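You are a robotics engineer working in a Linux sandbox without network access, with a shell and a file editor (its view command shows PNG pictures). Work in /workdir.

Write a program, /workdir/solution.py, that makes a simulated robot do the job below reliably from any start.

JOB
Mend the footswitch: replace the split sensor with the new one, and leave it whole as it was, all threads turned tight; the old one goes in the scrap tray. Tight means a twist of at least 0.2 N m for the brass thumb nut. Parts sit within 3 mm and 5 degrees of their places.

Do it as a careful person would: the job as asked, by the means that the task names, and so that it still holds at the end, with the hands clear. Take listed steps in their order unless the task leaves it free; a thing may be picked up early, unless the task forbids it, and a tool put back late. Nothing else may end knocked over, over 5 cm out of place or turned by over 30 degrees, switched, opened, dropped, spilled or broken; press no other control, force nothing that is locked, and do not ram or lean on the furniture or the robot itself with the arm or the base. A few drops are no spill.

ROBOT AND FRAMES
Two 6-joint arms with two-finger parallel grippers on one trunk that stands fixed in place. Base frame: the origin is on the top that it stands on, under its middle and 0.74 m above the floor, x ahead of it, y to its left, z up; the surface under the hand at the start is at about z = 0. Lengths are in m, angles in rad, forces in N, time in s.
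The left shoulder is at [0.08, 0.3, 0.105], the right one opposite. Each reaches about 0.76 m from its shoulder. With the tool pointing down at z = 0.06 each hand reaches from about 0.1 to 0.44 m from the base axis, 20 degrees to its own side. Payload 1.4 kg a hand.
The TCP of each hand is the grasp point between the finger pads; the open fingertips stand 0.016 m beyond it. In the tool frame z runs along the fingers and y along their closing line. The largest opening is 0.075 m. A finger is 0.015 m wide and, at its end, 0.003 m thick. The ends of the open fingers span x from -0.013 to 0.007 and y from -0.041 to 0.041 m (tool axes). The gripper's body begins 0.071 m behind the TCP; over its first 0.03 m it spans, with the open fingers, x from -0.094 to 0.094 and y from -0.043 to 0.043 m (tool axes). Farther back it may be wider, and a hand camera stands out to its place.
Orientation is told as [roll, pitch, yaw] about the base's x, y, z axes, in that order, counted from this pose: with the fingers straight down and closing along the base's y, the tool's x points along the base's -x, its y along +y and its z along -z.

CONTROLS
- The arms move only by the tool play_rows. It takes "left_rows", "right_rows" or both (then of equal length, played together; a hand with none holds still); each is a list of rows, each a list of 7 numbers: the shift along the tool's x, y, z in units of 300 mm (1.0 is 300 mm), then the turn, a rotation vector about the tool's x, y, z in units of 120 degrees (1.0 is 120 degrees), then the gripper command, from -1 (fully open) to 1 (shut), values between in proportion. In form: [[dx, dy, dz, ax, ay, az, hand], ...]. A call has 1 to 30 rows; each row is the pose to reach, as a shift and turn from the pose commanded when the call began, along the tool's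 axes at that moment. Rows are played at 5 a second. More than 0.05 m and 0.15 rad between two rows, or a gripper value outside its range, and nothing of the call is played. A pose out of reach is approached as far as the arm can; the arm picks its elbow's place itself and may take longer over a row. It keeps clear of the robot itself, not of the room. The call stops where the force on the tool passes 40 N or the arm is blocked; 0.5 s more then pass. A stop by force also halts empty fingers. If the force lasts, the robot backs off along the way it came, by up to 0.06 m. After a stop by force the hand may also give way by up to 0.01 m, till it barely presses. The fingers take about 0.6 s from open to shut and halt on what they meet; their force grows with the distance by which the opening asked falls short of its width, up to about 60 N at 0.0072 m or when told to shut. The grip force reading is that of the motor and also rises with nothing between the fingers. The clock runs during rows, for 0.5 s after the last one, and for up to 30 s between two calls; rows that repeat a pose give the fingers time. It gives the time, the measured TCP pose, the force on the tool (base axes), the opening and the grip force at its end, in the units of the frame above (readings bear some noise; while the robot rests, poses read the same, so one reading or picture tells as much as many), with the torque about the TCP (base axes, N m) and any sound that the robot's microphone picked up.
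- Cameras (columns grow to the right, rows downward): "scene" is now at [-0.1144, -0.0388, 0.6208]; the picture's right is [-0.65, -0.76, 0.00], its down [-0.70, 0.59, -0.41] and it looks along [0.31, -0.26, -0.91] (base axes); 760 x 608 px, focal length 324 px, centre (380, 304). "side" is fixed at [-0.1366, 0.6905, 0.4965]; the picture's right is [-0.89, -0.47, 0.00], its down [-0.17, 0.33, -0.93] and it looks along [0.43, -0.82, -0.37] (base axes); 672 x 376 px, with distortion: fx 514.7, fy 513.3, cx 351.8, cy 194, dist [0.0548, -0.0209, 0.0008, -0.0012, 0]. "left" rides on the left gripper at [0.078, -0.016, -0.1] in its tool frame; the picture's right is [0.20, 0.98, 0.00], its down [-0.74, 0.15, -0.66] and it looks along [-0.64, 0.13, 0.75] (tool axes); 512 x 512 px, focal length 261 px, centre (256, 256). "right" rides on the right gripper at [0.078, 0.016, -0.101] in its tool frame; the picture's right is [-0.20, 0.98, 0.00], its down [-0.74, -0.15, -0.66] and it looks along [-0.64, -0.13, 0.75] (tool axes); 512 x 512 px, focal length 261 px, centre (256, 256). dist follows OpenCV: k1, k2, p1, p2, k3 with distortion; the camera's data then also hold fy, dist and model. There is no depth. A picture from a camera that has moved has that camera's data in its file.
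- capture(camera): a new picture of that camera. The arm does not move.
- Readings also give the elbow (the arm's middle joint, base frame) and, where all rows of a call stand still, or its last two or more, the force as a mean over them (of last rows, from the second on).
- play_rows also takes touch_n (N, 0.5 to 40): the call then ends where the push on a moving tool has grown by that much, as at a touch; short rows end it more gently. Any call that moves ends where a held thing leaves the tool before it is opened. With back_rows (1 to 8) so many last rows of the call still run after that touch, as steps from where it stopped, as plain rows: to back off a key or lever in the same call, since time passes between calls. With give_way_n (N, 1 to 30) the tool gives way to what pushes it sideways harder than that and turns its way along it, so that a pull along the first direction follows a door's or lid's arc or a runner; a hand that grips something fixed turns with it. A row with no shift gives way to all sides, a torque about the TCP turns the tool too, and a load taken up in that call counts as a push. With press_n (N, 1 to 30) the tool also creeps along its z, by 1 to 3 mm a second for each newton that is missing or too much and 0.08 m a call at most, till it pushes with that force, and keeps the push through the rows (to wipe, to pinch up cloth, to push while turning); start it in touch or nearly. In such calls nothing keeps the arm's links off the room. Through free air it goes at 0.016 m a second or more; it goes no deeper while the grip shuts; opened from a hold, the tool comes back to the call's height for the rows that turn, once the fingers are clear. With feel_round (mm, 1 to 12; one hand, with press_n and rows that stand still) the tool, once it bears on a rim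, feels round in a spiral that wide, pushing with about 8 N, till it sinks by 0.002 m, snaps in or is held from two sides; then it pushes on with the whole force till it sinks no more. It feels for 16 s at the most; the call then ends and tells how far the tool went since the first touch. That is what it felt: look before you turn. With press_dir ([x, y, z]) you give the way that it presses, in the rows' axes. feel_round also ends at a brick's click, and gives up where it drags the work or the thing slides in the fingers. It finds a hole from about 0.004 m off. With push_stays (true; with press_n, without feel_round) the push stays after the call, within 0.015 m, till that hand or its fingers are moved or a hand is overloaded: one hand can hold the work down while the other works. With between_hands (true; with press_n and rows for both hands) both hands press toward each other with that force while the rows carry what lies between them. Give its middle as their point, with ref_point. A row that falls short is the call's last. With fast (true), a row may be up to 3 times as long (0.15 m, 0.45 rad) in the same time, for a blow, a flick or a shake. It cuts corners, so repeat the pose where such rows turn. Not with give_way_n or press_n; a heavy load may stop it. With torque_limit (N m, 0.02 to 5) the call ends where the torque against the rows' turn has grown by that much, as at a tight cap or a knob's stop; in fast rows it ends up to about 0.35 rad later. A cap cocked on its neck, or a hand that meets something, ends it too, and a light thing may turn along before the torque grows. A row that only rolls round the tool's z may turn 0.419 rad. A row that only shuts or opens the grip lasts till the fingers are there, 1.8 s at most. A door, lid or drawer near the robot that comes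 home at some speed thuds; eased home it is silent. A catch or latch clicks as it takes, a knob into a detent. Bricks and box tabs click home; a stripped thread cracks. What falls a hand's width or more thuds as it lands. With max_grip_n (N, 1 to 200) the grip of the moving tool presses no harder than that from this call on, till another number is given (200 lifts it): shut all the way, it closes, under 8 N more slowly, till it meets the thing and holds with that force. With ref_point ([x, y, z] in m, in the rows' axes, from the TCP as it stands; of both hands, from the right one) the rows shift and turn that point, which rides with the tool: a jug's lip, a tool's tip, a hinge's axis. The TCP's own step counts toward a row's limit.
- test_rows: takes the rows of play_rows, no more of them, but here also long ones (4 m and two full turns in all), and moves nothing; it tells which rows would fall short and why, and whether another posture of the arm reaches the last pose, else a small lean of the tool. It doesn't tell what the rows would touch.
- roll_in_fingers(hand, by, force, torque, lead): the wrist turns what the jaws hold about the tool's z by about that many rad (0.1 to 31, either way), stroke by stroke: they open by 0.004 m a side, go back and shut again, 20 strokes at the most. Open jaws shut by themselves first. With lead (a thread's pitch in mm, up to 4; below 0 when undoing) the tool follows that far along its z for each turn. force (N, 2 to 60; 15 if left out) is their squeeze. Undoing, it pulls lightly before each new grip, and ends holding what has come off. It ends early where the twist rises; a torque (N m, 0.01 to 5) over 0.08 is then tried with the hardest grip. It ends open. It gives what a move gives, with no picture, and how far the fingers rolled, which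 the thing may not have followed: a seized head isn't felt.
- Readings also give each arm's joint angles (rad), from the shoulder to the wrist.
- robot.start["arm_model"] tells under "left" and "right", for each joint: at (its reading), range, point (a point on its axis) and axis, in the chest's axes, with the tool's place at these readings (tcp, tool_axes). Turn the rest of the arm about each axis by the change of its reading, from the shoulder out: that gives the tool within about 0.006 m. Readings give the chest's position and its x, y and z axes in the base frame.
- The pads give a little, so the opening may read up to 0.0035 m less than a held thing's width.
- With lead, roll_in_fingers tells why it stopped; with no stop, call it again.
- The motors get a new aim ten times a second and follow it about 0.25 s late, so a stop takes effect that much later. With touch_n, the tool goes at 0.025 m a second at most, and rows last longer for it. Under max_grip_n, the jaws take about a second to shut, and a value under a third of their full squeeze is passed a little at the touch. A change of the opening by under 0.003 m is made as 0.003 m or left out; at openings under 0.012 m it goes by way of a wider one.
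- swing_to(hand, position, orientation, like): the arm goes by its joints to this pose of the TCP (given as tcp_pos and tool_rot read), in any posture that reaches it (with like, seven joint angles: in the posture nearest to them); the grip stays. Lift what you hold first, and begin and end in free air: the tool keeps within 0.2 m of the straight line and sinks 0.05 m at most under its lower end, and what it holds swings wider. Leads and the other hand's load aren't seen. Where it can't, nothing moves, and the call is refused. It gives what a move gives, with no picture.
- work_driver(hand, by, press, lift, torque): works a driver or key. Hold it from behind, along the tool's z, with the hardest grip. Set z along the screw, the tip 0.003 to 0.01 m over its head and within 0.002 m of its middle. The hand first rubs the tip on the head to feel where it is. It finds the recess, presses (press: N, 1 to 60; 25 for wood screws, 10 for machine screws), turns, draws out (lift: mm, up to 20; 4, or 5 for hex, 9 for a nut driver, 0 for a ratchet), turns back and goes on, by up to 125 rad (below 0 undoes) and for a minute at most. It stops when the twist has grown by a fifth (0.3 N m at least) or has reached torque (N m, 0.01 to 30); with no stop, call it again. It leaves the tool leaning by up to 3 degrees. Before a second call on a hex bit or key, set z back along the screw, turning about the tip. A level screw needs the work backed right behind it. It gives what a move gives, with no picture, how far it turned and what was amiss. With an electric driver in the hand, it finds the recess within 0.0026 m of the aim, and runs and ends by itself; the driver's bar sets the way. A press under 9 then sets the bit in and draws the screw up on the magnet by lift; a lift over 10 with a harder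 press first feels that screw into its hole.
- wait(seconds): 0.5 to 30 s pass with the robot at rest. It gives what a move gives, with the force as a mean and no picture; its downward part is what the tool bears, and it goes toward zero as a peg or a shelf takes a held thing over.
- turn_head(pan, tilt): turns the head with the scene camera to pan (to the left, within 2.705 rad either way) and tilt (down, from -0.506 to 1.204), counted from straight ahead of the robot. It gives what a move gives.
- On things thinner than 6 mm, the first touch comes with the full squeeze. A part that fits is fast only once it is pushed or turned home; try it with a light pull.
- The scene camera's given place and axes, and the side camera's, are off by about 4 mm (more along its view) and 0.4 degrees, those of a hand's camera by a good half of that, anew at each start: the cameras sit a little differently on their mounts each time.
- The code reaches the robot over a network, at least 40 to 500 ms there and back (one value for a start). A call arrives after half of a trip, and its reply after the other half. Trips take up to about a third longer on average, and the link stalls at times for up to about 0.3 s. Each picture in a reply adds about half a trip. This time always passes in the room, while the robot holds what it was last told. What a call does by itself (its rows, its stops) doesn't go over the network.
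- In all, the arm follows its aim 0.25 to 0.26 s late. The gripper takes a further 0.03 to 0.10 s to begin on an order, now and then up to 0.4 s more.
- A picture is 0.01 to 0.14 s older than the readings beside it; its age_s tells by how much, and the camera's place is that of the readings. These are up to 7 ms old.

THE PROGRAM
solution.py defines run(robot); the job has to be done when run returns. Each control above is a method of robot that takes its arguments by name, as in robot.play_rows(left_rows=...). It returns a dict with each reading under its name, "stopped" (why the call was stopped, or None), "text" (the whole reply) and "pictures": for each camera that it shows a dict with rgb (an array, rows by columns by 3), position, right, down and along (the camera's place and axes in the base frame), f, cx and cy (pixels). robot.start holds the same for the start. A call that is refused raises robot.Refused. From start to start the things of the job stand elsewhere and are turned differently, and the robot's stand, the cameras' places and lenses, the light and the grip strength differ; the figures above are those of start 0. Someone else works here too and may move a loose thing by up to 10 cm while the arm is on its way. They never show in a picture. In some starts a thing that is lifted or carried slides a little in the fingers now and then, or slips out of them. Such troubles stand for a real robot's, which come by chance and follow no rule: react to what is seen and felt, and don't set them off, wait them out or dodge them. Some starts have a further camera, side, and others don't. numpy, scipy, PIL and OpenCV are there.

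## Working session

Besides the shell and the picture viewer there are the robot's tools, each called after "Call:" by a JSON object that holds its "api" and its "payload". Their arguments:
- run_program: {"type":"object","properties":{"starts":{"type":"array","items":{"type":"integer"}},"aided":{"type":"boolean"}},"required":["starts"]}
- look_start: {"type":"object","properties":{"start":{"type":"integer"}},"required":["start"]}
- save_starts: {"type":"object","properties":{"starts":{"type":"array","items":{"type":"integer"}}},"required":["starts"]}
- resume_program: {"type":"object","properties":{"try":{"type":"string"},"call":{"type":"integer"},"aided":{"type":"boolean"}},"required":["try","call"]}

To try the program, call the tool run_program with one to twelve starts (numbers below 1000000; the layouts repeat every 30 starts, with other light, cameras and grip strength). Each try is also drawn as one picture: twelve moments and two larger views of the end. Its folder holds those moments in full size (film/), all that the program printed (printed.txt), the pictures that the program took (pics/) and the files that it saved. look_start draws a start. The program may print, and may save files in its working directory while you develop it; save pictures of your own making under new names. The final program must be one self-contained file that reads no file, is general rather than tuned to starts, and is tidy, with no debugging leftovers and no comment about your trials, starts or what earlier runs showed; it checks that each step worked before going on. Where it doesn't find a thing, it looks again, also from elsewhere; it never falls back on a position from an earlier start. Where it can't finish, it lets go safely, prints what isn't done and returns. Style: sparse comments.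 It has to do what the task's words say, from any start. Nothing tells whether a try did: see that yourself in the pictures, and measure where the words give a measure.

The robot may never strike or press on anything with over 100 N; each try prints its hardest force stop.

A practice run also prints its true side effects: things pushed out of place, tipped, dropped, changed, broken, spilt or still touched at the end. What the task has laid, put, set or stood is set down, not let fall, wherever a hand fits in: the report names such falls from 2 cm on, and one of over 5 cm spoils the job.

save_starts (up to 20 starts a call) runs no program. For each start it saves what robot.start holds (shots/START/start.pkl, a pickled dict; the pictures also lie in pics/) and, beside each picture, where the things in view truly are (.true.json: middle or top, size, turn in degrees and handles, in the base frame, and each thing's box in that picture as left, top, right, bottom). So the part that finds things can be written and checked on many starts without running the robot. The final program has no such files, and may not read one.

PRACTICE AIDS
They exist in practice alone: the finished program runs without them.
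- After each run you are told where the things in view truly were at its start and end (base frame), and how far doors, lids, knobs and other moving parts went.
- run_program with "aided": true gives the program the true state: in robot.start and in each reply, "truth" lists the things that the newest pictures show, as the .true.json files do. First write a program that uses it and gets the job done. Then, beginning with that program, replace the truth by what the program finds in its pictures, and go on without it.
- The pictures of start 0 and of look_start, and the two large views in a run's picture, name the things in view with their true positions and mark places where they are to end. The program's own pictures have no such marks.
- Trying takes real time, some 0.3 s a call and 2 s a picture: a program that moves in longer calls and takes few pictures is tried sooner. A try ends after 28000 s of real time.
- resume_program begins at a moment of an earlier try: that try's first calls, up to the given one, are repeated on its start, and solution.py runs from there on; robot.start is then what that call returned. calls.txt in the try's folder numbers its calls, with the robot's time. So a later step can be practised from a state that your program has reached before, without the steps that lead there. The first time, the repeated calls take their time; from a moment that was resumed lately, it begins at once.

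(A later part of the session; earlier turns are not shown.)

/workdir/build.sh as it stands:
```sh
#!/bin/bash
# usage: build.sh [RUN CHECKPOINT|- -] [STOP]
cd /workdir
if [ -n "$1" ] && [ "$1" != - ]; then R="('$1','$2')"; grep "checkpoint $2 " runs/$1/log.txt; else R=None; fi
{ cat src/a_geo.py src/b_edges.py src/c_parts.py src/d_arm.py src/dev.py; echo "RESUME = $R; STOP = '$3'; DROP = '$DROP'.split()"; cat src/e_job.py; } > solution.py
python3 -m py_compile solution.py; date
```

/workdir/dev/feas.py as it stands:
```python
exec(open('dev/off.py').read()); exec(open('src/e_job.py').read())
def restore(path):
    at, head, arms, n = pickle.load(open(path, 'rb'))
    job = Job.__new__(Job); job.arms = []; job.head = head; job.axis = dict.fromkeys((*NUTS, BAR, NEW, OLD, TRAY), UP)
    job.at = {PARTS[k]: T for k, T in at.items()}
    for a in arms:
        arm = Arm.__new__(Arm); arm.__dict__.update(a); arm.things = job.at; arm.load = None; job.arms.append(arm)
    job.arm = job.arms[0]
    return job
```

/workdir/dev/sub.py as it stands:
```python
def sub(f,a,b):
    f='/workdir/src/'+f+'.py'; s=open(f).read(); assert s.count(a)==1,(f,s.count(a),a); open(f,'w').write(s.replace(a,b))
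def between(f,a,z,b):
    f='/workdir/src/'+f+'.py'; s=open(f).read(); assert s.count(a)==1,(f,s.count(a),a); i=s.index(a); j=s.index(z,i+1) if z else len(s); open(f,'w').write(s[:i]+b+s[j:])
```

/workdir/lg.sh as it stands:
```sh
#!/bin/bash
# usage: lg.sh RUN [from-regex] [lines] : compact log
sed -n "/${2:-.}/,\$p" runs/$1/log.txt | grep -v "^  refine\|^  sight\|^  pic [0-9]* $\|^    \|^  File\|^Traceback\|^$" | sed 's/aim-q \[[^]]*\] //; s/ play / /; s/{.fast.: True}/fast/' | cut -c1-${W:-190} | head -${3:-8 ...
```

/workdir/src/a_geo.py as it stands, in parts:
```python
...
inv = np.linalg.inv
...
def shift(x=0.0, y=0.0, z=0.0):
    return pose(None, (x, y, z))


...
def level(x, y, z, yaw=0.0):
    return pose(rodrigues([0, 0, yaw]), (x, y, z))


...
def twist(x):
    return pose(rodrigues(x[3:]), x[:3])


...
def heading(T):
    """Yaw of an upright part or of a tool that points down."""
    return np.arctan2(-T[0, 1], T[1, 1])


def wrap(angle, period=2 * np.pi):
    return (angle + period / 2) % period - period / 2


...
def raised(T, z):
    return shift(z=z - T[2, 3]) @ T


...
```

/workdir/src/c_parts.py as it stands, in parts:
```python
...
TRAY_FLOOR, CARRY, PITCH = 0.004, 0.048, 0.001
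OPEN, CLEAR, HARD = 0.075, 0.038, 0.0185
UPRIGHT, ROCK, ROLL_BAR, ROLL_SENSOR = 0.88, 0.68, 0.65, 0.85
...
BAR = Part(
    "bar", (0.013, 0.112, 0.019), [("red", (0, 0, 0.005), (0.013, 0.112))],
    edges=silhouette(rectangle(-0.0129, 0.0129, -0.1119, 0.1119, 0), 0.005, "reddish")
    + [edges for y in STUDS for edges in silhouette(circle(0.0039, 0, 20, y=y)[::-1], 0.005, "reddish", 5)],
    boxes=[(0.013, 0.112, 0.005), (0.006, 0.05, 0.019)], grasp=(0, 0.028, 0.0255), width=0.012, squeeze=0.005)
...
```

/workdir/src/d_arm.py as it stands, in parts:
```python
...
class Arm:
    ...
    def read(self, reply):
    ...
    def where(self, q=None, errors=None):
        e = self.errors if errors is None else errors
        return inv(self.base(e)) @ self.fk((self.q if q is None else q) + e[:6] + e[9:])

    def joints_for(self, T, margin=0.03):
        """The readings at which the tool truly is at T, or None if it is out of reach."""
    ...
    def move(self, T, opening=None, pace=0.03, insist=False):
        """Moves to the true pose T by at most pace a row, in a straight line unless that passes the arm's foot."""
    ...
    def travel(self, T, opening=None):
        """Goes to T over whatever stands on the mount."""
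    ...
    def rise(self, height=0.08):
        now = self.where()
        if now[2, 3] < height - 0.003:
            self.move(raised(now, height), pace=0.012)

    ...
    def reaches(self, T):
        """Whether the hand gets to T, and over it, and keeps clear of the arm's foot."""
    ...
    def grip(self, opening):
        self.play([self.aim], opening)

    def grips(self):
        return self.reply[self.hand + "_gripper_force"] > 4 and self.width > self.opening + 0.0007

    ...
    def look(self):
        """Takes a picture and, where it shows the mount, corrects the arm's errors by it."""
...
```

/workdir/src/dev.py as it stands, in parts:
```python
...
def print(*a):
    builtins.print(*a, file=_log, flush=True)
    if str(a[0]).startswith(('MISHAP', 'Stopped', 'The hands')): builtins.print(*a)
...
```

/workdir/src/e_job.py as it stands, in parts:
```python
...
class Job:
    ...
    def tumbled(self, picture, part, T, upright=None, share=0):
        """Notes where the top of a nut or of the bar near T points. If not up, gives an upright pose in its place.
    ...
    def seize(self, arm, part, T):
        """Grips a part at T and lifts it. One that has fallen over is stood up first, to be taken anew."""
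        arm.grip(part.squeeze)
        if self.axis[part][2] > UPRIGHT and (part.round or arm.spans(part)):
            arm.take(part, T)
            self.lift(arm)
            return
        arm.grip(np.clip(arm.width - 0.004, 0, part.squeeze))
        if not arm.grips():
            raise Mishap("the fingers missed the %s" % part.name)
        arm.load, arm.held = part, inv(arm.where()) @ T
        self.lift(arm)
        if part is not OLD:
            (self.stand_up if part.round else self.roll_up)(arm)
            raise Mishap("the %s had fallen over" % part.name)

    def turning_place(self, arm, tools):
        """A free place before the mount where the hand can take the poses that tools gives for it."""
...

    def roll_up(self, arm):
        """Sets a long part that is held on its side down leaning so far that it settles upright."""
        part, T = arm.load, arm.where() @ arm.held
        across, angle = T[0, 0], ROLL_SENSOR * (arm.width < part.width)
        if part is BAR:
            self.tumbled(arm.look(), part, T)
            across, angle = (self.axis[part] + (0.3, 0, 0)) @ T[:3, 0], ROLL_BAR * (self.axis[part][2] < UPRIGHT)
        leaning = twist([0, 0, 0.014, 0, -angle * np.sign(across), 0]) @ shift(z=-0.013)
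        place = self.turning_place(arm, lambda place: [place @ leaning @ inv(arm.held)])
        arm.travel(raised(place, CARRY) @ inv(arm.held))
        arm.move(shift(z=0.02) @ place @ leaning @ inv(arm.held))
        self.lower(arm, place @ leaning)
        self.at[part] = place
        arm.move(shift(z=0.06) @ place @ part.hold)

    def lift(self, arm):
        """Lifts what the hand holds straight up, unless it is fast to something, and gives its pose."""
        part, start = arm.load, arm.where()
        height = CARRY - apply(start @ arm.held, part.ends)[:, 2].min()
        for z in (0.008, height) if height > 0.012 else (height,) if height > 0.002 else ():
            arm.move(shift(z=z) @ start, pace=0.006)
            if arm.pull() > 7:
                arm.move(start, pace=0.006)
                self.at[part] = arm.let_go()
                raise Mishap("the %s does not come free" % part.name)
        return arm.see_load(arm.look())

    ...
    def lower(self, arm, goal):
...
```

```bash
cd /workdir && python3 - <<'E'
exec(open('/workdir/dev/sub.py').read())
sub('e_job','''        arm.grip(np.clip(arm.width - 0.004, 0, part.squeeze))
''','''        if part is BAR and not arm.grips():
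            # Upside down, it has no handle on top.
            arm.grip(CLEAR)
            arm.move(shift(z=-0.014) @ arm.where(), pace=0.005)
            T = shift(z=-0.014) @ T
        arm.grip(np.clip(arm.width - 0.004, 0, part.squeeze))
''')
between('e_job','    def roll_up','    def lift','''    def roll_up(self, arm):
        """Sets a long part that is held askew down leaning so far that it settles a quarter turn nearer upright."""
        part, T = arm.load, arm.where() @ arm.held
        top, angle = np.array([0.3, 0, 0]), ROLL_SENSOR * (arm.width < part.width)
        if part is BAR:
            self.tumbled(arm.look(), part, T)
            top, angle = top + self.axis[part] * (arm.width < 0.022), ROLL_BAR * (arm.width > 0.014)
        leaning = twist([0, 0, 0.014, 0, -angle * np.sign(top @ T[:3, 0]), 0]) @ shift(z=-0.013)
        place = self.turning_place(arm, lambda place: [place @ leaning @ inv(arm.held)])
        if abs(wrap(heading(place) - heading(T))) > 0.5:
            for yaw in (heading(T), heading(place)):
                arm.travel(level(0.01, min(place[1, 3], 0.1), CARRY, yaw) @ inv(arm.held))
        arm.travel(raised(place, CARRY) @ inv(arm.held))
        arm.move(shift(z=0.02) @ place @ leaning @ inv(arm.held))
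        self.lower(arm, place @ leaning)
        self.at[part] = place
        arm.move(shift(z=0.06) @ place @ part.hold)

''')
E
cat > /tmp/t3.py <<'E'
exec(open('dev/feas.py').read())
for run in ('030_start119','030_start121','030_start129'):
    j=restore(f'runs/{run}/cp_undo1.pkl'); arm=j.arm; print(run,arm.hand)
    for yaw in (0,np.pi):
        print(yaw,[(y,arm.reaches(level(0.01,y,CARRY,yaw)@BAR.hold),arm.joints_for(level(0.01,y,CARRY,yaw)@BAR.hold) is not None) for y in (-0.05,0,0.05,0.1,0.15)])
E
python3 /tmp/t3.py; grep -n "checkpoint" runs/031_start119/log.txt runs/031_start113/log.txt | grep undo1
```

```text
030_start119 left
0 [(-0.05, True, True), (0, True, True), (0.05, True, True), (0.1, True, True), (0.15, True, True)]
3.141592653589793 [(-0.05, False, False), (0, False, False), (0.05, False, False), (0.1, False, False), (0.15, False, False)]
030_start121 right
0 [(-0.05, True, True), (0, True, True), (0.05, True, True), (0.1, False, True), (0.15, False, False)]
3.141592653589793 [(-0.05, True, True), (0, True, True), (0.05, True, True), (0.1, True, True), (0.15, True, True)]
030_start129 right
0 [(-0.05, True, True), (0, True, True), (0.05, True, True), (0.1, True, True), (0.15, False, True)]
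3.141592653589793 [(-0.05, True, True), (0, True, True), (0.05, True, True), (0.1, True, True), (0.15, True, True)]
runs/031_start119/log.txt:169:=== checkpoint undo1 call 95 sim 248.7 real 358
runs/031_start113/log.txt:154:=== checkpoint undo1 call 86 sim 196.1 real 291
```

```bash
cd /workdir && python3 - <<'E'
exec(open('/workdir/dev/sub.py').read())
sub('e_job','''            for yaw in (heading(T), heading(place)):
                arm.travel(level(0.01, min(place[1, 3], 0.1), CARRY, yaw) @ inv(arm.held))
''','''            arm.rise(0.125)
            arm.move(raised(place @ inv(arm.held), 0.125))
''')
E
DROP="bar" ./build.sh - -
```

```text
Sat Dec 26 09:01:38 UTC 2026
```

Call:
{"api": "run_program", "payload": {"starts": [119,113,146,135], "aided": true}}

```text
start 119: the program ran to its end; ended at 768 s after 366 calls; force stops 0; side effects: none; picture: runs/032_start119/film.png
truly, at the start (base frame, m): sensor middle [0.201, 0.369, 0.008], turned -118.0 degrees; red pressure bar middle [0.207, 0.06, 0.037], turned -90.0 degrees; brass thumb nut middle [0.207, 0.157, 0.039], turned -90.0 degrees; brass thumb nut middle [0.207, -0.037, 0.039], turned -90.0 degrees; split sensor middle [0.207, 0.06, 0.019], turned -90.0 degrees; scrap tray top [0.198, -0.218, 0.004], turned -94.0 degrees; teal t-shirt middle [0.48, 0.184, 0.046], its own corners (two of the hem, then the upper outer ends) [[0.579, 0.141, 0.002], [0.547, 0.16, 0.002], [0.577, 0.223, 0.031], [0.576, 0.21, 0.004]], the middle of its top edge [0.422, 0.205, 0.079], 13% lying open; scrap tray middle [0.198, -0.218, 0.014], turned -94.0 degrees; footswitch leaflet middle [0.439, -0.166, 0.133], turned -99.0 degrees; blue lead middle [0.294, -0.545, 0.003]; blue jack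 plug middle [0.167, -0.523, 0.007], turned 94.0 degrees; green lead middle [0.294, 0.57, 0.003]; blue jack plug middle [0.167, -0.567, 0.007], turned -94.0 degrees; sensor mount middle [0.207, 0.06, 0.022], turned -90.0 degrees; green jack plug middle [0.167, 0.548, 0.007], turned -101.0 degrees; empty drink can middle [0.002, -0.12, 0.058], turned -15.0 degrees
truly, at the end (base frame, m): sensor middle [0.206, 0.061, 0.019], turned 90.0 degrees; red pressure bar middle [0.206, 0.06, 0.037], turned -90.0 degrees; brass thumb nut middle [0.206, 0.157, 0.039], turned -60.0 degrees; brass thumb nut middle [0.207, -0.037, 0.039], turned 107.0 degrees; split sensor middle [0.214, -0.215, 0.012], turned -94.0 degrees; scrap tray top [0.199, -0.219, 0.004], turned -95.0 degrees; scrap tray middle [0.199, -0.219, 0.014], turned -95.0 degrees; blue lead middle [0.294, -0.545, 0.003]; blue jack plug middle [0.167, -0.523, 0.007], turned 94.0 degrees; footswitch leaflet middle [0.439, -0.166, 0.133], turned -99.0 degrees; green lead middle [0.294, 0.57, 0.003]; green jack plug middle [0.167, 0.548, 0.007], turned -101.0 degrees; blue jack plug middle [0.167, -0.567, 0.007], turned -94.0 degrees; green jack plug middle [0.167, 0.592, 0.007], turned -111.0 degrees; teal t-shirt middle [0.48, 0.184, 0.046], its own corners (two of the hem, then the upper outer ends) [[0.579, 0.141, 0.002], [0.547, 0.16, 0.002], [0.577, 0.223, 0.031], [0.576, 0.21, 0.004]], the middle of its top edge [0.422, 0.205, 0.079], 13% lying open; yellow jack plug middle [0.167, 0.618, 0.007], turned -114.0 degrees
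MISHAP the bar slipped out
MISHAP the bar slipped out

start 113: the program ran to its end; ended at 718 s after 406 calls; force stops 0; side effects: none; picture: runs/032_start113/film.png
truly, at the start (base frame, m): sensor middle [0.211, 0.354, 0.008], turned 16.0 degrees; red pressure bar middle [0.207, 0.06, 0.037], turned -90.0 degrees; brass thumb nut middle [0.207, 0.157, 0.039], turned -90.0 degrees; brass thumb nut middle [0.207, -0.037, 0.039], turned -90.0 degrees; split sensor middle [0.207, 0.06, 0.019], turned -90.0 degrees; scrap tray top [0.21, -0.224, 0.004], turned -78.0 degrees; footswitch leaflet middle [0.496, -0.238, 0.133], turned -91.0 degrees; teal t-shirt middle [0.48, 0.184, 0.046], its own corners (two of the hem, then the upper outer ends) [[0.579, 0.141, 0.002], [0.547, 0.16, 0.002], [0.577, 0.223, 0.031], [0.576, 0.21, 0.004]], the middle of its top edge [0.422, 0.205, 0.079], 13% lying open; scrap tray middle [0.21, -0.224, 0.014], turned -78.0 degrees; blue lead middle [0.294, -0.545, 0.003]; green lead middle [0.294, 0.57, 0.003]; sensor mount middle [0.207, 0.06, 0.022], turned -90.0 degrees; blue jack plug middle [0.167, -0.523, 0.007], turned 94.0 degrees; green jack plug middle [0.167, 0.548, 0.007], turned -101.0 degrees; blue jack plug middle [0.167, -0.567, 0.007], turned -94.0 degrees; yellow lead middle [0.294, 0.64, 0.003]
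truly, at the end (base frame, m): sensor middle [0.206, 0.061, 0.019], turned -90.0 degrees; red pressure bar middle [0.205, 0.061, 0.037], turned -90.0 degrees; brass thumb nut middle [0.206, 0.157, 0.039], turned -58.0 degrees; brass thumb nut middle [0.206, -0.037, 0.039], turned -139.0 degrees; split sensor middle [0.211, -0.225, 0.012], turned -78.0 degrees; scrap tray top [0.211, -0.225, 0.004], turned -78.0 degrees; scrap tray middle [0.211, -0.225, 0.014], turned -78.0 degrees; blue lead middle [0.294, -0.545, 0.003]; blue jack plug middle [0.167, -0.523, 0.007], turned 94.0 degrees; green jack plug middle [0.167, 0.548, 0.007], turned -101.0 degrees; green lead middle [0.294, 0.57, 0.003]; footswitch leaflet middle [0.496, -0.238, 0.133], turned -91.0 degrees; blue jack plug middle [0.167, -0.567, 0.007], turned -94.0 degrees; green jack plug middle [0.167, 0.592, 0.007], turned -111.0 degrees; yellow jack plug middle [0.167, 0.618, 0.007], turned -114.0 degrees; yellow lead middle [0.294, 0.64, 0.003]
MISHAP the bar slipped out
MISHAP the bar had fallen over
MISHAP the bar had fallen over
MISHAP the bar slipped out

start 146: the program ran to its end; ended at 740 s after 401 calls; force stops 0; side effects: none; picture: runs/032_start146/film.png
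truly, at the start (base frame, m): sensor middle [0.188, 0.378, 0.008], turned -167.0 degrees; red pressure bar middle [0.207, 0.06, 0.037], turned -90.0 degrees; brass thumb nut middle [0.207, 0.157, 0.039], turned -90.0 degrees; brass thumb nut middle [0.207, -0.037, 0.039], turned -90.0 degrees; split sensor middle [0.207, 0.06, 0.019], turned -90.0 degrees; scrap tray top [0.199, -0.209, 0.004], turned -110.0 degrees; footswitch leaflet middle [0.491, -0.167, 0.133], turned -78.0 degrees; teal t-shirt middle [0.48, 0.184, 0.046], its own corners (two of the hem, then the upper outer ends) [[0.579, 0.141, 0.002], [0.547, 0.16, 0.002], [0.577, 0.223, 0.031], [0.576, 0.21, 0.004]], the middle of its top edge [0.422, 0.205, 0.079], 13% lying open; scrap tray middle [0.199, -0.209, 0.014], turned -110.0 degrees; blue lead middle [0.294, -0.545, 0.003]; green lead middle [0.294, 0.57, 0.003]; sensor mount middle [0.207, 0.06, 0.022], turned -90.0 degrees; blue jack plug middle [0.167, -0.523, 0.007], turned 94.0 degrees; green jack plug middle [0.167, 0.548, 0.007], turned -101.0 degrees; blue jack plug middle [0.167, -0.567, 0.007], turned -94.0 degrees; yellow lead middle [0.294, 0.64, 0.003]
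truly, at the end (base frame, m): sensor middle [0.207, 0.061, 0.019], turned 90.0 degrees; red pressure bar middle [0.206, 0.061, 0.037], turned -90.0 degrees; brass thumb nut middle [0.206, 0.157, 0.039], turned -90.0 degrees; brass thumb nut middle [0.206, -0.037, 0.039], turned 78.0 degrees; split sensor middle [0.2, -0.211, 0.012], turned -110.0 degrees; scrap tray top [0.199, -0.209, 0.004], turned -110.0 degrees; scrap tray middle [0.199, -0.209, 0.014], turned -110.0 degrees; blue lead middle [0.294, -0.545, 0.003]; blue jack plug middle [0.167, -0.523, 0.007], turned 94.0 degrees; green lead middle [0.294, 0.57, 0.003]; blue jack plug middle [0.167, -0.567, 0.007], turned -94.0 degrees; green jack plug middle [0.167, 0.592, 0.007], turned -111.0 degrees; footswitch leaflet middle [0.491, -0.167, 0.133], turned -78.0 degrees; teal t-shirt middle [0.481, 0.184, 0.046], its own corners (two of the hem, then the upper outer ends) [[0.579, 0.141, 0.002], [0.547, 0.16, 0.002], [0.577, 0.223, 0.031], [0.576, 0.21, 0.004]], the middle of its top edge [0.422, 0.205, 0.079], 13% lying open; yellow jack plug middle [0.167, 0.618, 0.007], turned -114.0 degrees; sensor mount middle [0.206, 0.06, 0.022], turned -90.0 degrees
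MISHAP the bar slipped out
MISHAP the bar slipped out

start 135: the program ran to its end; ended at 892 s after 473 calls; force stops 0; side effects: none; picture: runs/032_start135/film.png
truly, at the start (base frame, m): sensor middle [0.214, 0.332, 0.008], turned -108.0 degrees; red pressure bar middle [0.207, 0.06, 0.037], turned -90.0 degrees; brass thumb nut middle [0.207, 0.157, 0.039], turned -90.0 degrees; brass thumb nut middle [0.207, -0.037, 0.039], turned -90.0 degrees; split sensor middle [0.207, 0.06, 0.019], turned -90.0 degrees; scrap tray top [0.202, -0.209, 0.004], turned -78.0 degrees; footswitch leaflet middle [0.494, -0.217, 0.133], turned -95.0 degrees; teal t-shirt middle [0.48, 0.184, 0.046], its own corners (two of the hem, then the upper outer ends) [[0.579, 0.141, 0.002], [0.547, 0.16, 0.002], [0.577, 0.223, 0.031], [0.576, 0.21, 0.004]], the middle of its top edge [0.422, 0.205, 0.079], 13% lying open; scrap tray middle [0.202, -0.209, 0.014], turned -78.0 degrees; green lead middle [0.294, 0.57, 0.003]; sensor mount middle [0.207, 0.06, 0.022], turned -90.0 degrees; green jack plug middle [0.167, 0.548, 0.007], turned -101.0 degrees; blue lead middle [0.294, -0.545, 0.003]; yellow lead middle [0.294, 0.64, 0.003]; blue jack plug middle [0.167, -0.523, 0.007], turned 94.0 degrees; green jack plug middle [0.167, 0.592, 0.007], turned -111.0 degrees
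truly, at the end (base frame, m): sensor middle [0.206, 0.06, 0.019], turned 90.0 degrees; red pressure bar middle [0.206, 0.061, 0.037], turned -90.0 degrees; brass thumb nut middle [0.206, 0.157, 0.039], turned -60.0 degrees; brass thumb nut middle [0.207, -0.037, 0.039], turned -144.0 degrees; split sensor middle [0.198, -0.215, 0.012], turned -78.0 degrees; scrap tray top [0.202, -0.209, 0.004], turned -78.0 degrees; scrap tray middle [0.202, -0.209, 0.014], turned -78.0 degrees; blue lead middle [0.294, -0.545, 0.003]; blue jack plug middle [0.167, -0.523, 0.007], turned 94.0 degrees; green jack plug middle [0.167, 0.548, 0.007], turned -101.0 degrees; green lead middle [0.294, 0.57, 0.003]; blue jack plug middle [0.167, -0.567, 0.007], turned -94.0 degrees; footswitch leaflet middle [0.494, -0.217, 0.133], turned -95.0 degrees; green jack plug middle [0.167, 0.592, 0.007], turned -111.0 degrees; teal t-shirt middle [0.48, 0.184, 0.046], its own corners (two of the hem, then the upper outer ends) [[0.579, 0.141, 0.002], [0.547, 0.16, 0.002], [0.577, 0.223, 0.031], [0.576, 0.21, 0.004]], the middle of its top edge [0.422, 0.205, 0.079], 13% lying open; yellow jack plug middle [0.167, 0.618, 0.007], turned -114.0 degrees
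MISHAP the bar slipped out
MISHAP the bar slipped out
MISHAP the bar slipped out
MISHAP the bar had fallen over
MISHAP the bar slipped out
```

```bash
cd /workdir && grep -n "DROP\|MISHAP\|tumbled\|checkpoint\|pic .*bar.*tilt [1-9]" runs/032_start135/log.txt | cut -c1-150; W=150 ./lg.sh 032_start135 "checkpoint undo1" 400 | grep -B7 "^MISHAP the bar slipped" | cut -c1-150;  DROP="nut" ./build.sh - -
```

```text
16:=== checkpoint survey call 8 sim 19.5 real 36
85:=== checkpoint undo0 call 47 sim 112.3 real 208
155:=== checkpoint undo1 call 87 sim 209.7 real 390
761:  pic 37 red pressure bar [0.206, 0.06, 0.037] yaw -90.0 tilt 1 z [0.027, 0.046]
767:  pic 38 red pressure bar [0.205, 0.062, 0.055] yaw -90.0 tilt 1 z [0.044, 0.065]
772:DROP bar [24.9 8.8 51.1|-0.0 -0.1 -0.3]
774:MISHAP the bar slipped out
789:  pic 39 red pressure bar [0.233, 0.066, 0.025] yaw -90.0 tilt 82 z [0.011, 0.04]
866:  tumbled [ 974.53   -5.02 -224.2 ] 923.33 0.2 [25.46 24.67 21.53] 0.0102
870:  pic 40 red pressure bar [0.233, 0.066, 0.025] yaw -90.0 tilt 82 z [0.011, 0.04]
947:  tumbled [992.22   7.36 124.26] 2646.74 0.2 [27.31  2.82 20.02] 0.0102
951:  pic 41 red pressure bar [0.233, 0.066, 0.025] yaw -90.0 tilt 82 z [0.011, 0.04]
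1027:  tumbled [999.74   7.93  21.23] 2634.71 0.2 [25.64  5.38 26.49] 0.011
1030:  pic 42 red pressure bar [0.233, 0.066, 0.025] yaw -90.0 tilt 82 z [0.011, 0.04]
1105:  tumbled [998.01   4.41  62.95] 3450.15 0.2 [26.39  4.86 23.19] 0.0102
1112:MISHAP the bar slipped out
1131:  pic 43 red pressure bar [0.233, 0.067, 0.025] yaw -90.0 tilt 82 z [0.011, 0.039]
1207:  tumbled [999.7   -2.38  24.51] 2631.44 0.2 [25.75  5.51 23.75] 0.0102
1210:  pic 44 red pressure bar [0.233, 0.067, 0.025] yaw -90.0 tilt 82 z [0.011, 0.039]
1286:  tumbled [999.13  -3.47  41.66] 3513.19 0.2 [26.01  5.69 22.99] 0.0102
1293:MISHAP the bar slipped out
1312:  pic 45 red pressure bar [0.235, 0.067, 0.025] yaw -89.0 tilt 80 z [0.011, 0.04]; split sensor [0.206, 0.06, 0.023] yaw -89.0 tilt 30 z [0.011, 
1388:  tumbled [999.61  13.45  24.55] 2490.11 0.2 [27.03  4.94 26.08] 0.011
1391:  pic 46 red pressure bar [0.235, 0.067, 0.025] yaw -89.0 tilt 80 z [0.011, 0.04]; split sensor [0.206, 0.06, 0.023] yaw -89.0 tilt 30 z [0.011, 
1466:  tumbled [998.25  12.35  57.78] 3594.19 0.2 [27.63  3.62 24.35] 0.011
1473:  pic 47 red pressure bar [0.235, 0.069, 0.06] yaw -89.0 tilt 87 z [0.046, 0.074]; split sensor [0.205, 0.06, 0.023] yaw -90.0 tilt 31 z [0.011, 
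1478:  pic 48 red pressure bar [0.235, 0.069, 0.06] yaw -89.0 tilt 87 z [0.046, 0.074]; split sensor [0.205, 0.06, 0.023] yaw -90.0 tilt 31 z [0.011, 
1549:  tumbled [999.82  14.29  12.35] 2474.39 0 [33.01 -6.57 23.64] 0.0102
1561:MISHAP the bar had fallen over
1670:  pic 52 red pressure bar [0.298, 0.068, 0.053] yaw -91.0 tilt 1 z [0.043, 0.064]; split sensor [0.205, 0.06, 0.023] yaw -90.0 tilt 31 z [0.011, 
1677:  pic 53 red pressure bar [0.29, 0.102, 0.058] yaw -90.0 tilt 1 z [0.048, 0.069]; split sensor [0.205, 0.06, 0.023] yaw -90.0 tilt 31 z [0.011, 0
1687:=== checkpoint baroff call 214 sim 449.2 real 874
1798:=== checkpoint scrap call 261 sim 538.9 real 1037
1866:=== checkpoint new call 283 sim 574.7 real 1106
1889:  pic 79 red pressure bar [0.289, 0.105, 0.054] yaw -89.0 tilt 1 z [0.044, 0.065]
1893:DROP bar [61.7 31.9 53.0|-0.4 -0.8 0.1]
1895:MISHAP the bar slipped out
2125:=== checkpoint baron call 324 sim 631.4 real 1216
2252:=== checkpoint nut0 call 389 sim 752.1 real 1435
2398:=== checkpoint nut1 call 470 sim 885.5 real 1703
  301s l 3  [0.1 28.0 60.0|-0.3 0.5 -90.5] w11.3 F [0.7, 0.8, -2.2] M 0.01 G 39.8  
  302s l 2  [-1.0 28.6 72.4|-0.7 0.5 -90.6] w11.3 F [0.0, -0.1, -2.4] M 0.0 G 39.8  
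  pic 38 red pressure bar [0.205, 0.062, 0.055] yaw -90.0 tilt 1 z [0.044, 0.065]
  held [0.0 0.1 1.8|0.1 0.0 -0.3] 0.52 [-1.0 0.9 44.5|0.5 0.6 -0.3]
  304s l 1  [-1.1 30.2 75.9|-0.9 0.9 -90.6] w11.3 F [-0.9, 0.5, -2.3] M 0.0 G 39.7  
DROP bar [24.9 8.8 51.1|-0.0 -0.1 -0.3]
  305s l 2  [43.9 47.8 78.7|-0.1 0.1 -90.6] w20.7 F [-1.1, -0.9, 0.2] M 0.06 G 0.1  
MISHAP the bar slipped out
--
  tumbled [998.01   4.41  62.95] 3450.15 0.2 [26.39  4.86 23.19] 0.0102
  341s l 2  [25.1 34.7 42.9|-0.1 0.1 -89.8] w36.7 F [-0.1, -1.2, 7.8] M 0.02 G 0.2  
  342s l 1  [26.5 34.7 43.5|0.3 0.1 -90.1] w18.3 F [-1.1, -2.1, 7.0] M 0.02 G 56.1  
  343s l 1  [26.6 34.8 43.5|0.3 0.1 -90.1] w18.3 F [-0.3, -0.9, 7.1] M 0.02 G 56.4  
  345s l 4  [24.5 35.3 49.2|-0.1 0.5 -90.3] w18.3 F [-0.3, 0.0, -1.9] M 0.0 G 55.8  
  346s l 5  [27.0 35.3 75.8|0.3 0.2 -89.9] w5.1 F [0.6, 0.1, -0.6] M -0.01 G 0.1 stopped in row 4 (left hand): the held thing left the tool; the comma
  347s l 0 restart [26.8 35.0 75.7|0.3 0.3 -90.0] w5.1 F [-1.0, 0.8, 0.6] M 0.01 G 0.1  
MISHAP the bar slipped out
--
  tumbled [999.13  -3.47  41.66] 3513.19 0.2 [26.01  5.69 22.99] 0.0102
  367s l 2  [24.9 34.1 43.0|0.1 -0.1 -90.1] w36.3 F [0.3, -0.7, 6.3] M -0.01 G 0.0  
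  368s l 1  [24.7 34.6 44.1|-0.2 -0.2 -90.1] w18.3 F [-0.6, 0.0, 7.3] M -0.02 G 56.1  
  368s l 1  [24.8 34.6 44.1|-0.2 -0.2 -90.1] w18.3 F [-1.4, -0.6, 8.8] M 0.0 G 56.2  
  370s l 4  [24.2 35.7 48.7|-0.4 0.1 -90.2] w18.3 F [-0.2, -0.6, -2.0] M 0.02 G 56.0  
  371s l 5  [24.7 35.6 76.1|-0.2 0.0 -89.8] w4.3 F [-0.5, 0.0, -1.8] M -0.02 G 0.0 stopped in row 5 (left hand): the held thing left the tool; the com
  372s l 0 restart [24.6 35.5 75.9|-0.1 0.0 -89.9] w4.3 F [0.4, 0.1, 0.0] M 0.0 G 0.1  
MISHAP the bar slipped out
--
  held [0.6 1.6 -1.9|0.5 0.1 0.1] 0.52 [83.2 43.3 -0.9|-0.3 0.2 0.0]
  585s l 2  [82.7 74.7 27.4|-0.8 0.6 -90.2] w11.3 F [1.2, -1.9, -1.4] M -0.01 G 36.5  
  587s l 7  [82.1 73.4 68.6|-1.0 0.6 -89.9] w11.3 F [0.1, -0.8, -1.5] M -0.01 G 37.0  
  pic 79 red pressure bar [0.289, 0.105, 0.054] yaw -89.0 tilt 1 z [0.044, 0.065]
  held [0.7 1.6 -1.9|0.5 0.1 0.1] 0.54 [82.7 44.5 46.6|0.0 0.3 0.2]
DROP bar [61.7 31.9 53.0|-0.4 -0.8 0.1]
  589s l 2  [42.0 49.5 73.2|0.3 0.2 -89.7] w19.5 F [1.8, -0.1, 0.4] M 0.01 G 0.1  
MISHAP the bar slipped out
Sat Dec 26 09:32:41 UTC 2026
```

Call:
{"api": "run_program", "payload": {"starts": [106,108,113,121,129], "aided": true}}

```text
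start 106: the program ran to its end; ended at 325 s after 185 calls; force stops 0; side effects: none; picture: runs/033_start106/film.png
truly, at the start (base frame, m): sensor middle [0.281, 0.02, 0.008], turned 62.0 degrees; red pressure bar middle [0.257, -0.29, 0.037], turned -90.0 degrees; brass thumb nut middle [0.257, -0.193, 0.039], turned -90.0 degrees; brass thumb nut middle [0.257, -0.387, 0.039], turned -90.0 degrees; split sensor middle [0.257, -0.29, 0.019], turned -90.0 degrees; scrap tray top [0.23, -0.562, 0.004], turned -86.0 degrees; yellow lead middle [0.344, 0.29, 0.003]; red lead middle [0.344, 0.36, 0.003]; green lead middle [0.344, 0.22, 0.003]; sensor mount middle [0.257, -0.29, 0.022], turned -90.0 degrees; teal t-shirt middle [0.53, -0.166, 0.046], its own corners (two of the hem, then the upper outer ends) [[0.629, -0.209, 0.002], [0.597, -0.19, 0.002], [0.627, -0.127, 0.031], [0.626, -0.14, 0.004]], the middle of its top edge [0.472, -0.145, 0.079], 13% lying open; yellow jack plug middle [0.217, 0.312, 0.007], turned -96.0 degrees; yellow jack plug middle [0.217, 0.268, 0.007], turned -114.0 degrees; red jack plug middle [0.217, 0.338, 0.007], turned -95.0 degrees; green jack plug middle [0.217, 0.242, 0.007], turned -111.0 degrees; red jack plug middle [0.217, 0.382, 0.007], turned -95.0 degrees
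truly, at the end (base frame, m): sensor middle [0.281, 0.02, 0.008], turned 62.0 degrees; red pressure bar middle [0.256, -0.29, 0.037], turned -90.0 degrees; brass thumb nut middle [0.292, -0.18, 0.018], turned 101.0 degrees; brass thumb nut middle [0.279, -0.391, 0.024], turned -63.0 degrees; split sensor middle [0.257, -0.29, 0.019], turned -90.0 degrees; scrap tray top [0.23, -0.562, 0.004], turned -86.0 degrees; yellow lead middle [0.344, 0.29, 0.003]; red lead middle [0.344, 0.36, 0.003]; sensor mount middle [0.257, -0.29, 0.022], turned -90.0 degrees; green lead middle [0.344, 0.22, 0.003]; yellow jack plug middle [0.217, 0.312, 0.007], turned -96.0 degrees; yellow jack plug middle [0.217, 0.268, 0.007], turned -114.0 degrees; red jack plug middle [0.217, 0.338, 0.007], turned -95.0 degrees; green jack plug middle [0.217, 0.242, 0.007], turned -111.0 degrees; green jack plug middle [0.217, 0.198, 0.007], turned -101.0 degrees; scrap tray middle [0.23, -0.562, 0.014], turned -86.0 degrees
MISHAP the left nut slipped out
MISHAP the left nut had fallen over
MISHAP the right nut slipped out
Stopped: the right nut is not to be found within reach. Not done: take off the right nut; take off the bar; scrap the split sensor; fit the new sensor; put back the bar; put back and tighten the left nut; put back and tighten the right nut.

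start 108: the program ran to its end; ended at 896 s after 496 calls; force stops 0; side effects: none; picture: runs/033_start108/film.png
truly, at the start (base frame, m): sensor middle [0.249, 0.412, 0.008], turned 37.0 degrees; red pressure bar middle [0.207, 0.06, 0.037], turned -90.0 degrees; brass thumb nut middle [0.207, 0.157, 0.039], turned -90.0 degrees; brass thumb nut middle [0.207, -0.037, 0.039], turned -90.0 degrees; split sensor middle [0.207, 0.06, 0.019], turned -90.0 degrees; scrap tray top [0.204, -0.195, 0.004], turned -88.0 degrees; footswitch leaflet middle [0.433, -0.245, 0.133], turned -75.0 degrees; teal t-shirt middle [0.48, 0.184, 0.046], its own corners (two of the hem, then the upper outer ends) [[0.579, 0.141, 0.002], [0.547, 0.16, 0.002], [0.577, 0.223, 0.031], [0.576, 0.21, 0.004]], the middle of its top edge [0.422, 0.205, 0.079], 13% lying open; scrap tray middle [0.204, -0.195, 0.014], turned -88.0 degrees; blue lead middle [0.294, -0.545, 0.003]; blue jack plug middle [0.167, -0.523, 0.007], turned 94.0 degrees; green lead middle [0.294, 0.57, 0.003]; sensor mount middle [0.207, 0.06, 0.022], turned -90.0 degrees; blue jack plug middle [0.167, -0.567, 0.007], turned -94.0 degrees; green jack plug middle [0.167, 0.548, 0.007], turned -101.0 degrees; empty drink can middle [0.002, -0.12, 0.058], turned -15.0 degrees
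truly, at the end (base frame, m): sensor middle [0.207, 0.06, 0.019], turned -90.0 degrees; red pressure bar middle [0.206, 0.061, 0.037], turned -90.0 degrees; brass thumb nut middle [0.207, 0.157, 0.039], turned -55.0 degrees; brass thumb nut middle [0.207, -0.037, 0.039], turned -106.0 degrees; split sensor middle [0.205, -0.197, 0.012], turned -90.0 degrees; scrap tray top [0.204, -0.195, 0.004], turned -88.0 degrees; blue jack plug middle [0.167, -0.523, 0.007], turned 94.0 degrees; footswitch leaflet middle [0.452, -0.25, 0.133], turned -79.0 degrees; blue lead middle [0.294, -0.545, 0.003]; scrap tray middle [0.204, -0.195, 0.014], turned -88.0 degrees; green lead middle [0.294, 0.57, 0.003]; green jack plug middle [0.167, 0.548, 0.007], turned -101.0 degrees; blue jack plug middle [0.167, -0.567, 0.007], turned -94.0 degrees; green jack plug middle [0.167, 0.592, 0.007], turned -111.0 degrees; teal t-shirt middle [0.48, 0.184, 0.046], its own corners (two of the hem, then the upper outer ends) [[0.579, 0.141, 0.002], [0.547, 0.16, 0.002], [0.577, 0.223, 0.031], [0.576, 0.21, 0.004]], the middle of its top edge [0.422, 0.205, 0.079], 13% lying open; yellow jack plug middle [0.167, 0.618, 0.007], turned -114.0 degrees
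MISHAP the left nut slipped out
MISHAP the right nut slipped out
MISHAP the right nut had fallen over
MISHAP the right nut had fallen over
MISHAP the left nut slipped out
MISHAP the right nut slipped out

start 113: the program ran to its end; ended at 149 s after 77 calls; force stops 0; side effects: none; picture: runs/033_start113/film.png
truly, at the start (base frame, m): sensor middle [0.211, 0.354, 0.008], turned 16.0 degrees; red pressure bar middle [0.207, 0.06, 0.037], turned -90.0 degrees; brass thumb nut middle [0.207, 0.157, 0.039], turned -90.0 degrees; brass thumb nut middle [0.207, -0.037, 0.039], turned -90.0 degrees; split sensor middle [0.207, 0.06, 0.019], turned -90.0 degrees; scrap tray top [0.21, -0.224, 0.004], turned -78.0 degrees; footswitch leaflet middle [0.496, -0.238, 0.133], turned -91.0 degrees; teal t-shirt middle [0.48, 0.184, 0.046], its own corners (two of the hem, then the upper outer ends) [[0.579, 0.141, 0.002], [0.547, 0.16, 0.002], [0.577, 0.223, 0.031], [0.576, 0.21, 0.004]], the middle of its top edge [0.422, 0.205, 0.079], 13% lying open; scrap tray middle [0.21, -0.224, 0.014], turned -78.0 degrees; blue lead middle [0.294, -0.545, 0.003]; green lead middle [0.294, 0.57, 0.003]; sensor mount middle [0.207, 0.06, 0.022], turned -90.0 degrees; blue jack plug middle [0.167, -0.523, 0.007], turned 94.0 degrees; green jack plug middle [0.167, 0.548, 0.007], turned -101.0 degrees; blue jack plug middle [0.167, -0.567, 0.007], turned -94.0 degrees; yellow lead middle [0.294, 0.64, 0.003]
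truly, at the end (base frame, m): sensor middle [0.211, 0.354, 0.008], turned 16.0 degrees; red pressure bar middle [0.207, 0.06, 0.037], turned -90.0 degrees; brass thumb nut middle [0.23, 0.159, 0.024], turned 85.0 degrees; brass thumb nut middle [0.207, -0.037, 0.039], turned -90.0 degrees; split sensor middle [0.207, 0.06, 0.019], turned -90.0 degrees; scrap tray top [0.21, -0.224, 0.004], turned -78.0 degrees; footswitch leaflet middle [0.496, -0.238, 0.133], turned -91.0 degrees; scrap tray middle [0.21, -0.224, 0.014], turned -78.0 degrees; green jack plug middle [0.167, 0.548, 0.007], turned -101.0 degrees; green lead middle [0.294, 0.57, 0.003]; green jack plug middle [0.167, 0.592, 0.007], turned -111.0 degrees; yellow jack plug middle [0.167, 0.618, 0.007], turned -114.0 degrees; blue lead middle [0.294, -0.545, 0.003]; teal t-shirt middle [0.48, 0.184, 0.046], its own corners (two of the hem, then the upper outer ends) [[0.579, 0.141, 0.002], [0.547, 0.16, 0.002], [0.577, 0.223, 0.031], [0.576, 0.21, 0.004]], the middle of its top edge [0.422, 0.205, 0.079], 13% lying open; yellow lead middle [0.294, 0.64, 0.003]; yellow jack plug middle [0.167, 0.662, 0.007], turned -96.0 degrees
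MISHAP the left nut slipped out
Stopped: the left nut is not to be found within reach. Not done: take off the left nut; take off the right nut; take off the bar; scrap the split sensor; fit the new sensor; put back the bar; put back and tighten the left nut; put back and tighten the right nut.

start 121: the program ran to its end; ended at 873 s after 417 calls; force stops 0; side effects: none; picture: runs/033_start121/film.png
truly, at the start (base frame, m): sensor middle [0.249, -0.09, 0.008], turned 161.0 degrees; red pressure bar middle [0.257, -0.29, 0.037], turned -90.0 degrees; brass thumb nut middle [0.257, -0.193, 0.039], turned -90.0 degrees; brass thumb nut middle [0.257, -0.387, 0.039], turned -90.0 degrees; split sensor middle [0.257, -0.29, 0.019], turned -90.0 degrees; scrap tray top [0.219, -0.568, 0.004], turned -72.0 degrees; yellow lead middle [0.344, 0.29, 0.003]; red lead middle [0.344, 0.36, 0.003]; green lead middle [0.344, 0.22, 0.003]; sensor mount middle [0.257, -0.29, 0.022], turned -90.0 degrees; teal t-shirt middle [0.53, -0.166, 0.046], its own corners (two of the hem, then the upper outer ends) [[0.629, -0.209, 0.002], [0.597, -0.19, 0.002], [0.627, -0.127, 0.031], [0.626, -0.14, 0.004]], the middle of its top edge [0.472, -0.145, 0.079], 13% lying open; yellow jack plug middle [0.217, 0.312, 0.007], turned -96.0 degrees; yellow jack plug middle [0.217, 0.268, 0.007], turned -114.0 degrees; red jack plug middle [0.217, 0.338, 0.007], turned -95.0 degrees; green jack plug middle [0.217, 0.242, 0.007], turned -111.0 degrees; red jack plug middle [0.217, 0.382, 0.007], turned -95.0 degrees
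truly, at the end (base frame, m): sensor middle [0.256, -0.29, 0.019], turned 90.0 degrees; red pressure bar middle [0.256, -0.289, 0.037], turned -90.0 degrees; brass thumb nut middle [0.256, -0.193, 0.039], turned 78.0 degrees; brass thumb nut middle [0.257, -0.387, 0.039], turned -4.0 degrees; split sensor middle [0.219, -0.566, 0.012], turned -70.0 degrees; scrap tray top [0.219, -0.568, 0.004], turned -72.0 degrees; yellow lead middle [0.344, 0.29, 0.003]; red lead middle [0.344, 0.36, 0.003]; green lead middle [0.344, 0.22, 0.003]; sensor mount middle [0.256, -0.29, 0.022], turned -90.0 degrees; yellow jack plug middle [0.217, 0.312, 0.007], turned -96.0 degrees; yellow jack plug middle [0.217, 0.268, 0.007], turned -114.0 degrees; red jack plug middle [0.217, 0.338, 0.007], turned -95.0 degrees; green jack plug middle [0.217, 0.242, 0.007], turned -111.0 degrees; red jack plug middle [0.217, 0.382, 0.007], turned -95.0 degrees; green jack plug middle [0.217, 0.198, 0.007], turned -101.0 degrees
MISHAP the left nut slipped out
MISHAP the left nut had fallen over
MISHAP the right nut slipped out
MISHAP the left nut slipped out
MISHAP the right nut slipped out

start 129: the program ran to its end; ended at 1021 s after 553 calls; force stops 0; side effects: none; picture: runs/033_start129/film.png
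truly, at the start (base frame, m): sensor middle [0.262, -0.104, 0.008], turned -94.0 degrees; red pressure bar middle [0.257, -0.34, 0.037], turned -90.0 degrees; brass thumb nut middle [0.257, -0.243, 0.039], turned -90.0 degrees; brass thumb nut middle [0.257, -0.437, 0.039], turned -90.0 degrees; split sensor middle [0.257, -0.34, 0.019], turned -90.0 degrees; scrap tray top [0.213, -0.596, 0.004], turned -80.0 degrees; red lead middle [0.344, 0.31, 0.003]; yellow lead middle [0.344, 0.24, 0.003]; teal t-shirt middle [0.53, -0.216, 0.046], its own corners (two of the hem, then the upper outer ends) [[0.629, -0.259, 0.002], [0.597, -0.24, 0.002], [0.627, -0.177, 0.031], [0.626, -0.19, 0.004]], the middle of its top edge [0.472, -0.195, 0.079], 13% lying open; green lead middle [0.344, 0.17, 0.003]; sensor mount middle [0.257, -0.34, 0.022], turned -90.0 degrees; red jack plug middle [0.217, 0.288, 0.007], turned -95.0 degrees; yellow jack plug middle [0.217, 0.262, 0.007], turned -96.0 degrees; red jack plug middle [0.217, 0.332, 0.007], turned -95.0 degrees; yellow jack plug middle [0.217, 0.218, 0.007], turned -114.0 degrees; green jack plug middle [0.217, 0.192, 0.007], turned -111.0 degrees
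truly, at the end (base frame, m): sensor middle [0.257, -0.34, 0.019], turned -90.0 degrees; red pressure bar middle [0.256, -0.341, 0.037], turned -90.0 degrees; brass thumb nut middle [0.256, -0.243, 0.039], turned 93.0 degrees; brass thumb nut middle [0.257, -0.437, 0.039], turned -91.0 degrees; split sensor middle [0.215, -0.604, 0.012], turned -77.0 degrees; scrap tray top [0.213, -0.596, 0.004], turned -80.0 degrees; sensor mount middle [0.256, -0.34, 0.022], turned -90.0 degrees; red lead middle [0.344, 0.31, 0.003]; yellow lead middle [0.344, 0.24, 0.003]; green lead middle [0.344, 0.17, 0.003]; red jack plug middle [0.217, 0.288, 0.007], turned -95.0 degrees; yellow jack plug middle [0.217, 0.262, 0.007], turned -96.0 degrees; red jack plug middle [0.217, 0.332, 0.007], turned -95.0 degrees; yellow jack plug middle [0.217, 0.218, 0.007], turned -114.0 degrees; green jack plug middle [0.217, 0.192, 0.007], turned -111.0 degrees; green jack plug middle [0.217, 0.148, 0.007], turned -101.0 degrees
MISHAP the left nut slipped out
MISHAP the right arm was stopped
MISHAP the left nut had fallen over
MISHAP the right nut slipped out
MISHAP the fingers missed the right nut
MISHAP the left nut slipped out
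MISHAP the right arm was stopped
MISHAP the left nut had fallen over
MISHAP the left nut is not seen on its stud
MISHAP the right nut slipped out
MISHAP the right nut had fallen over
```

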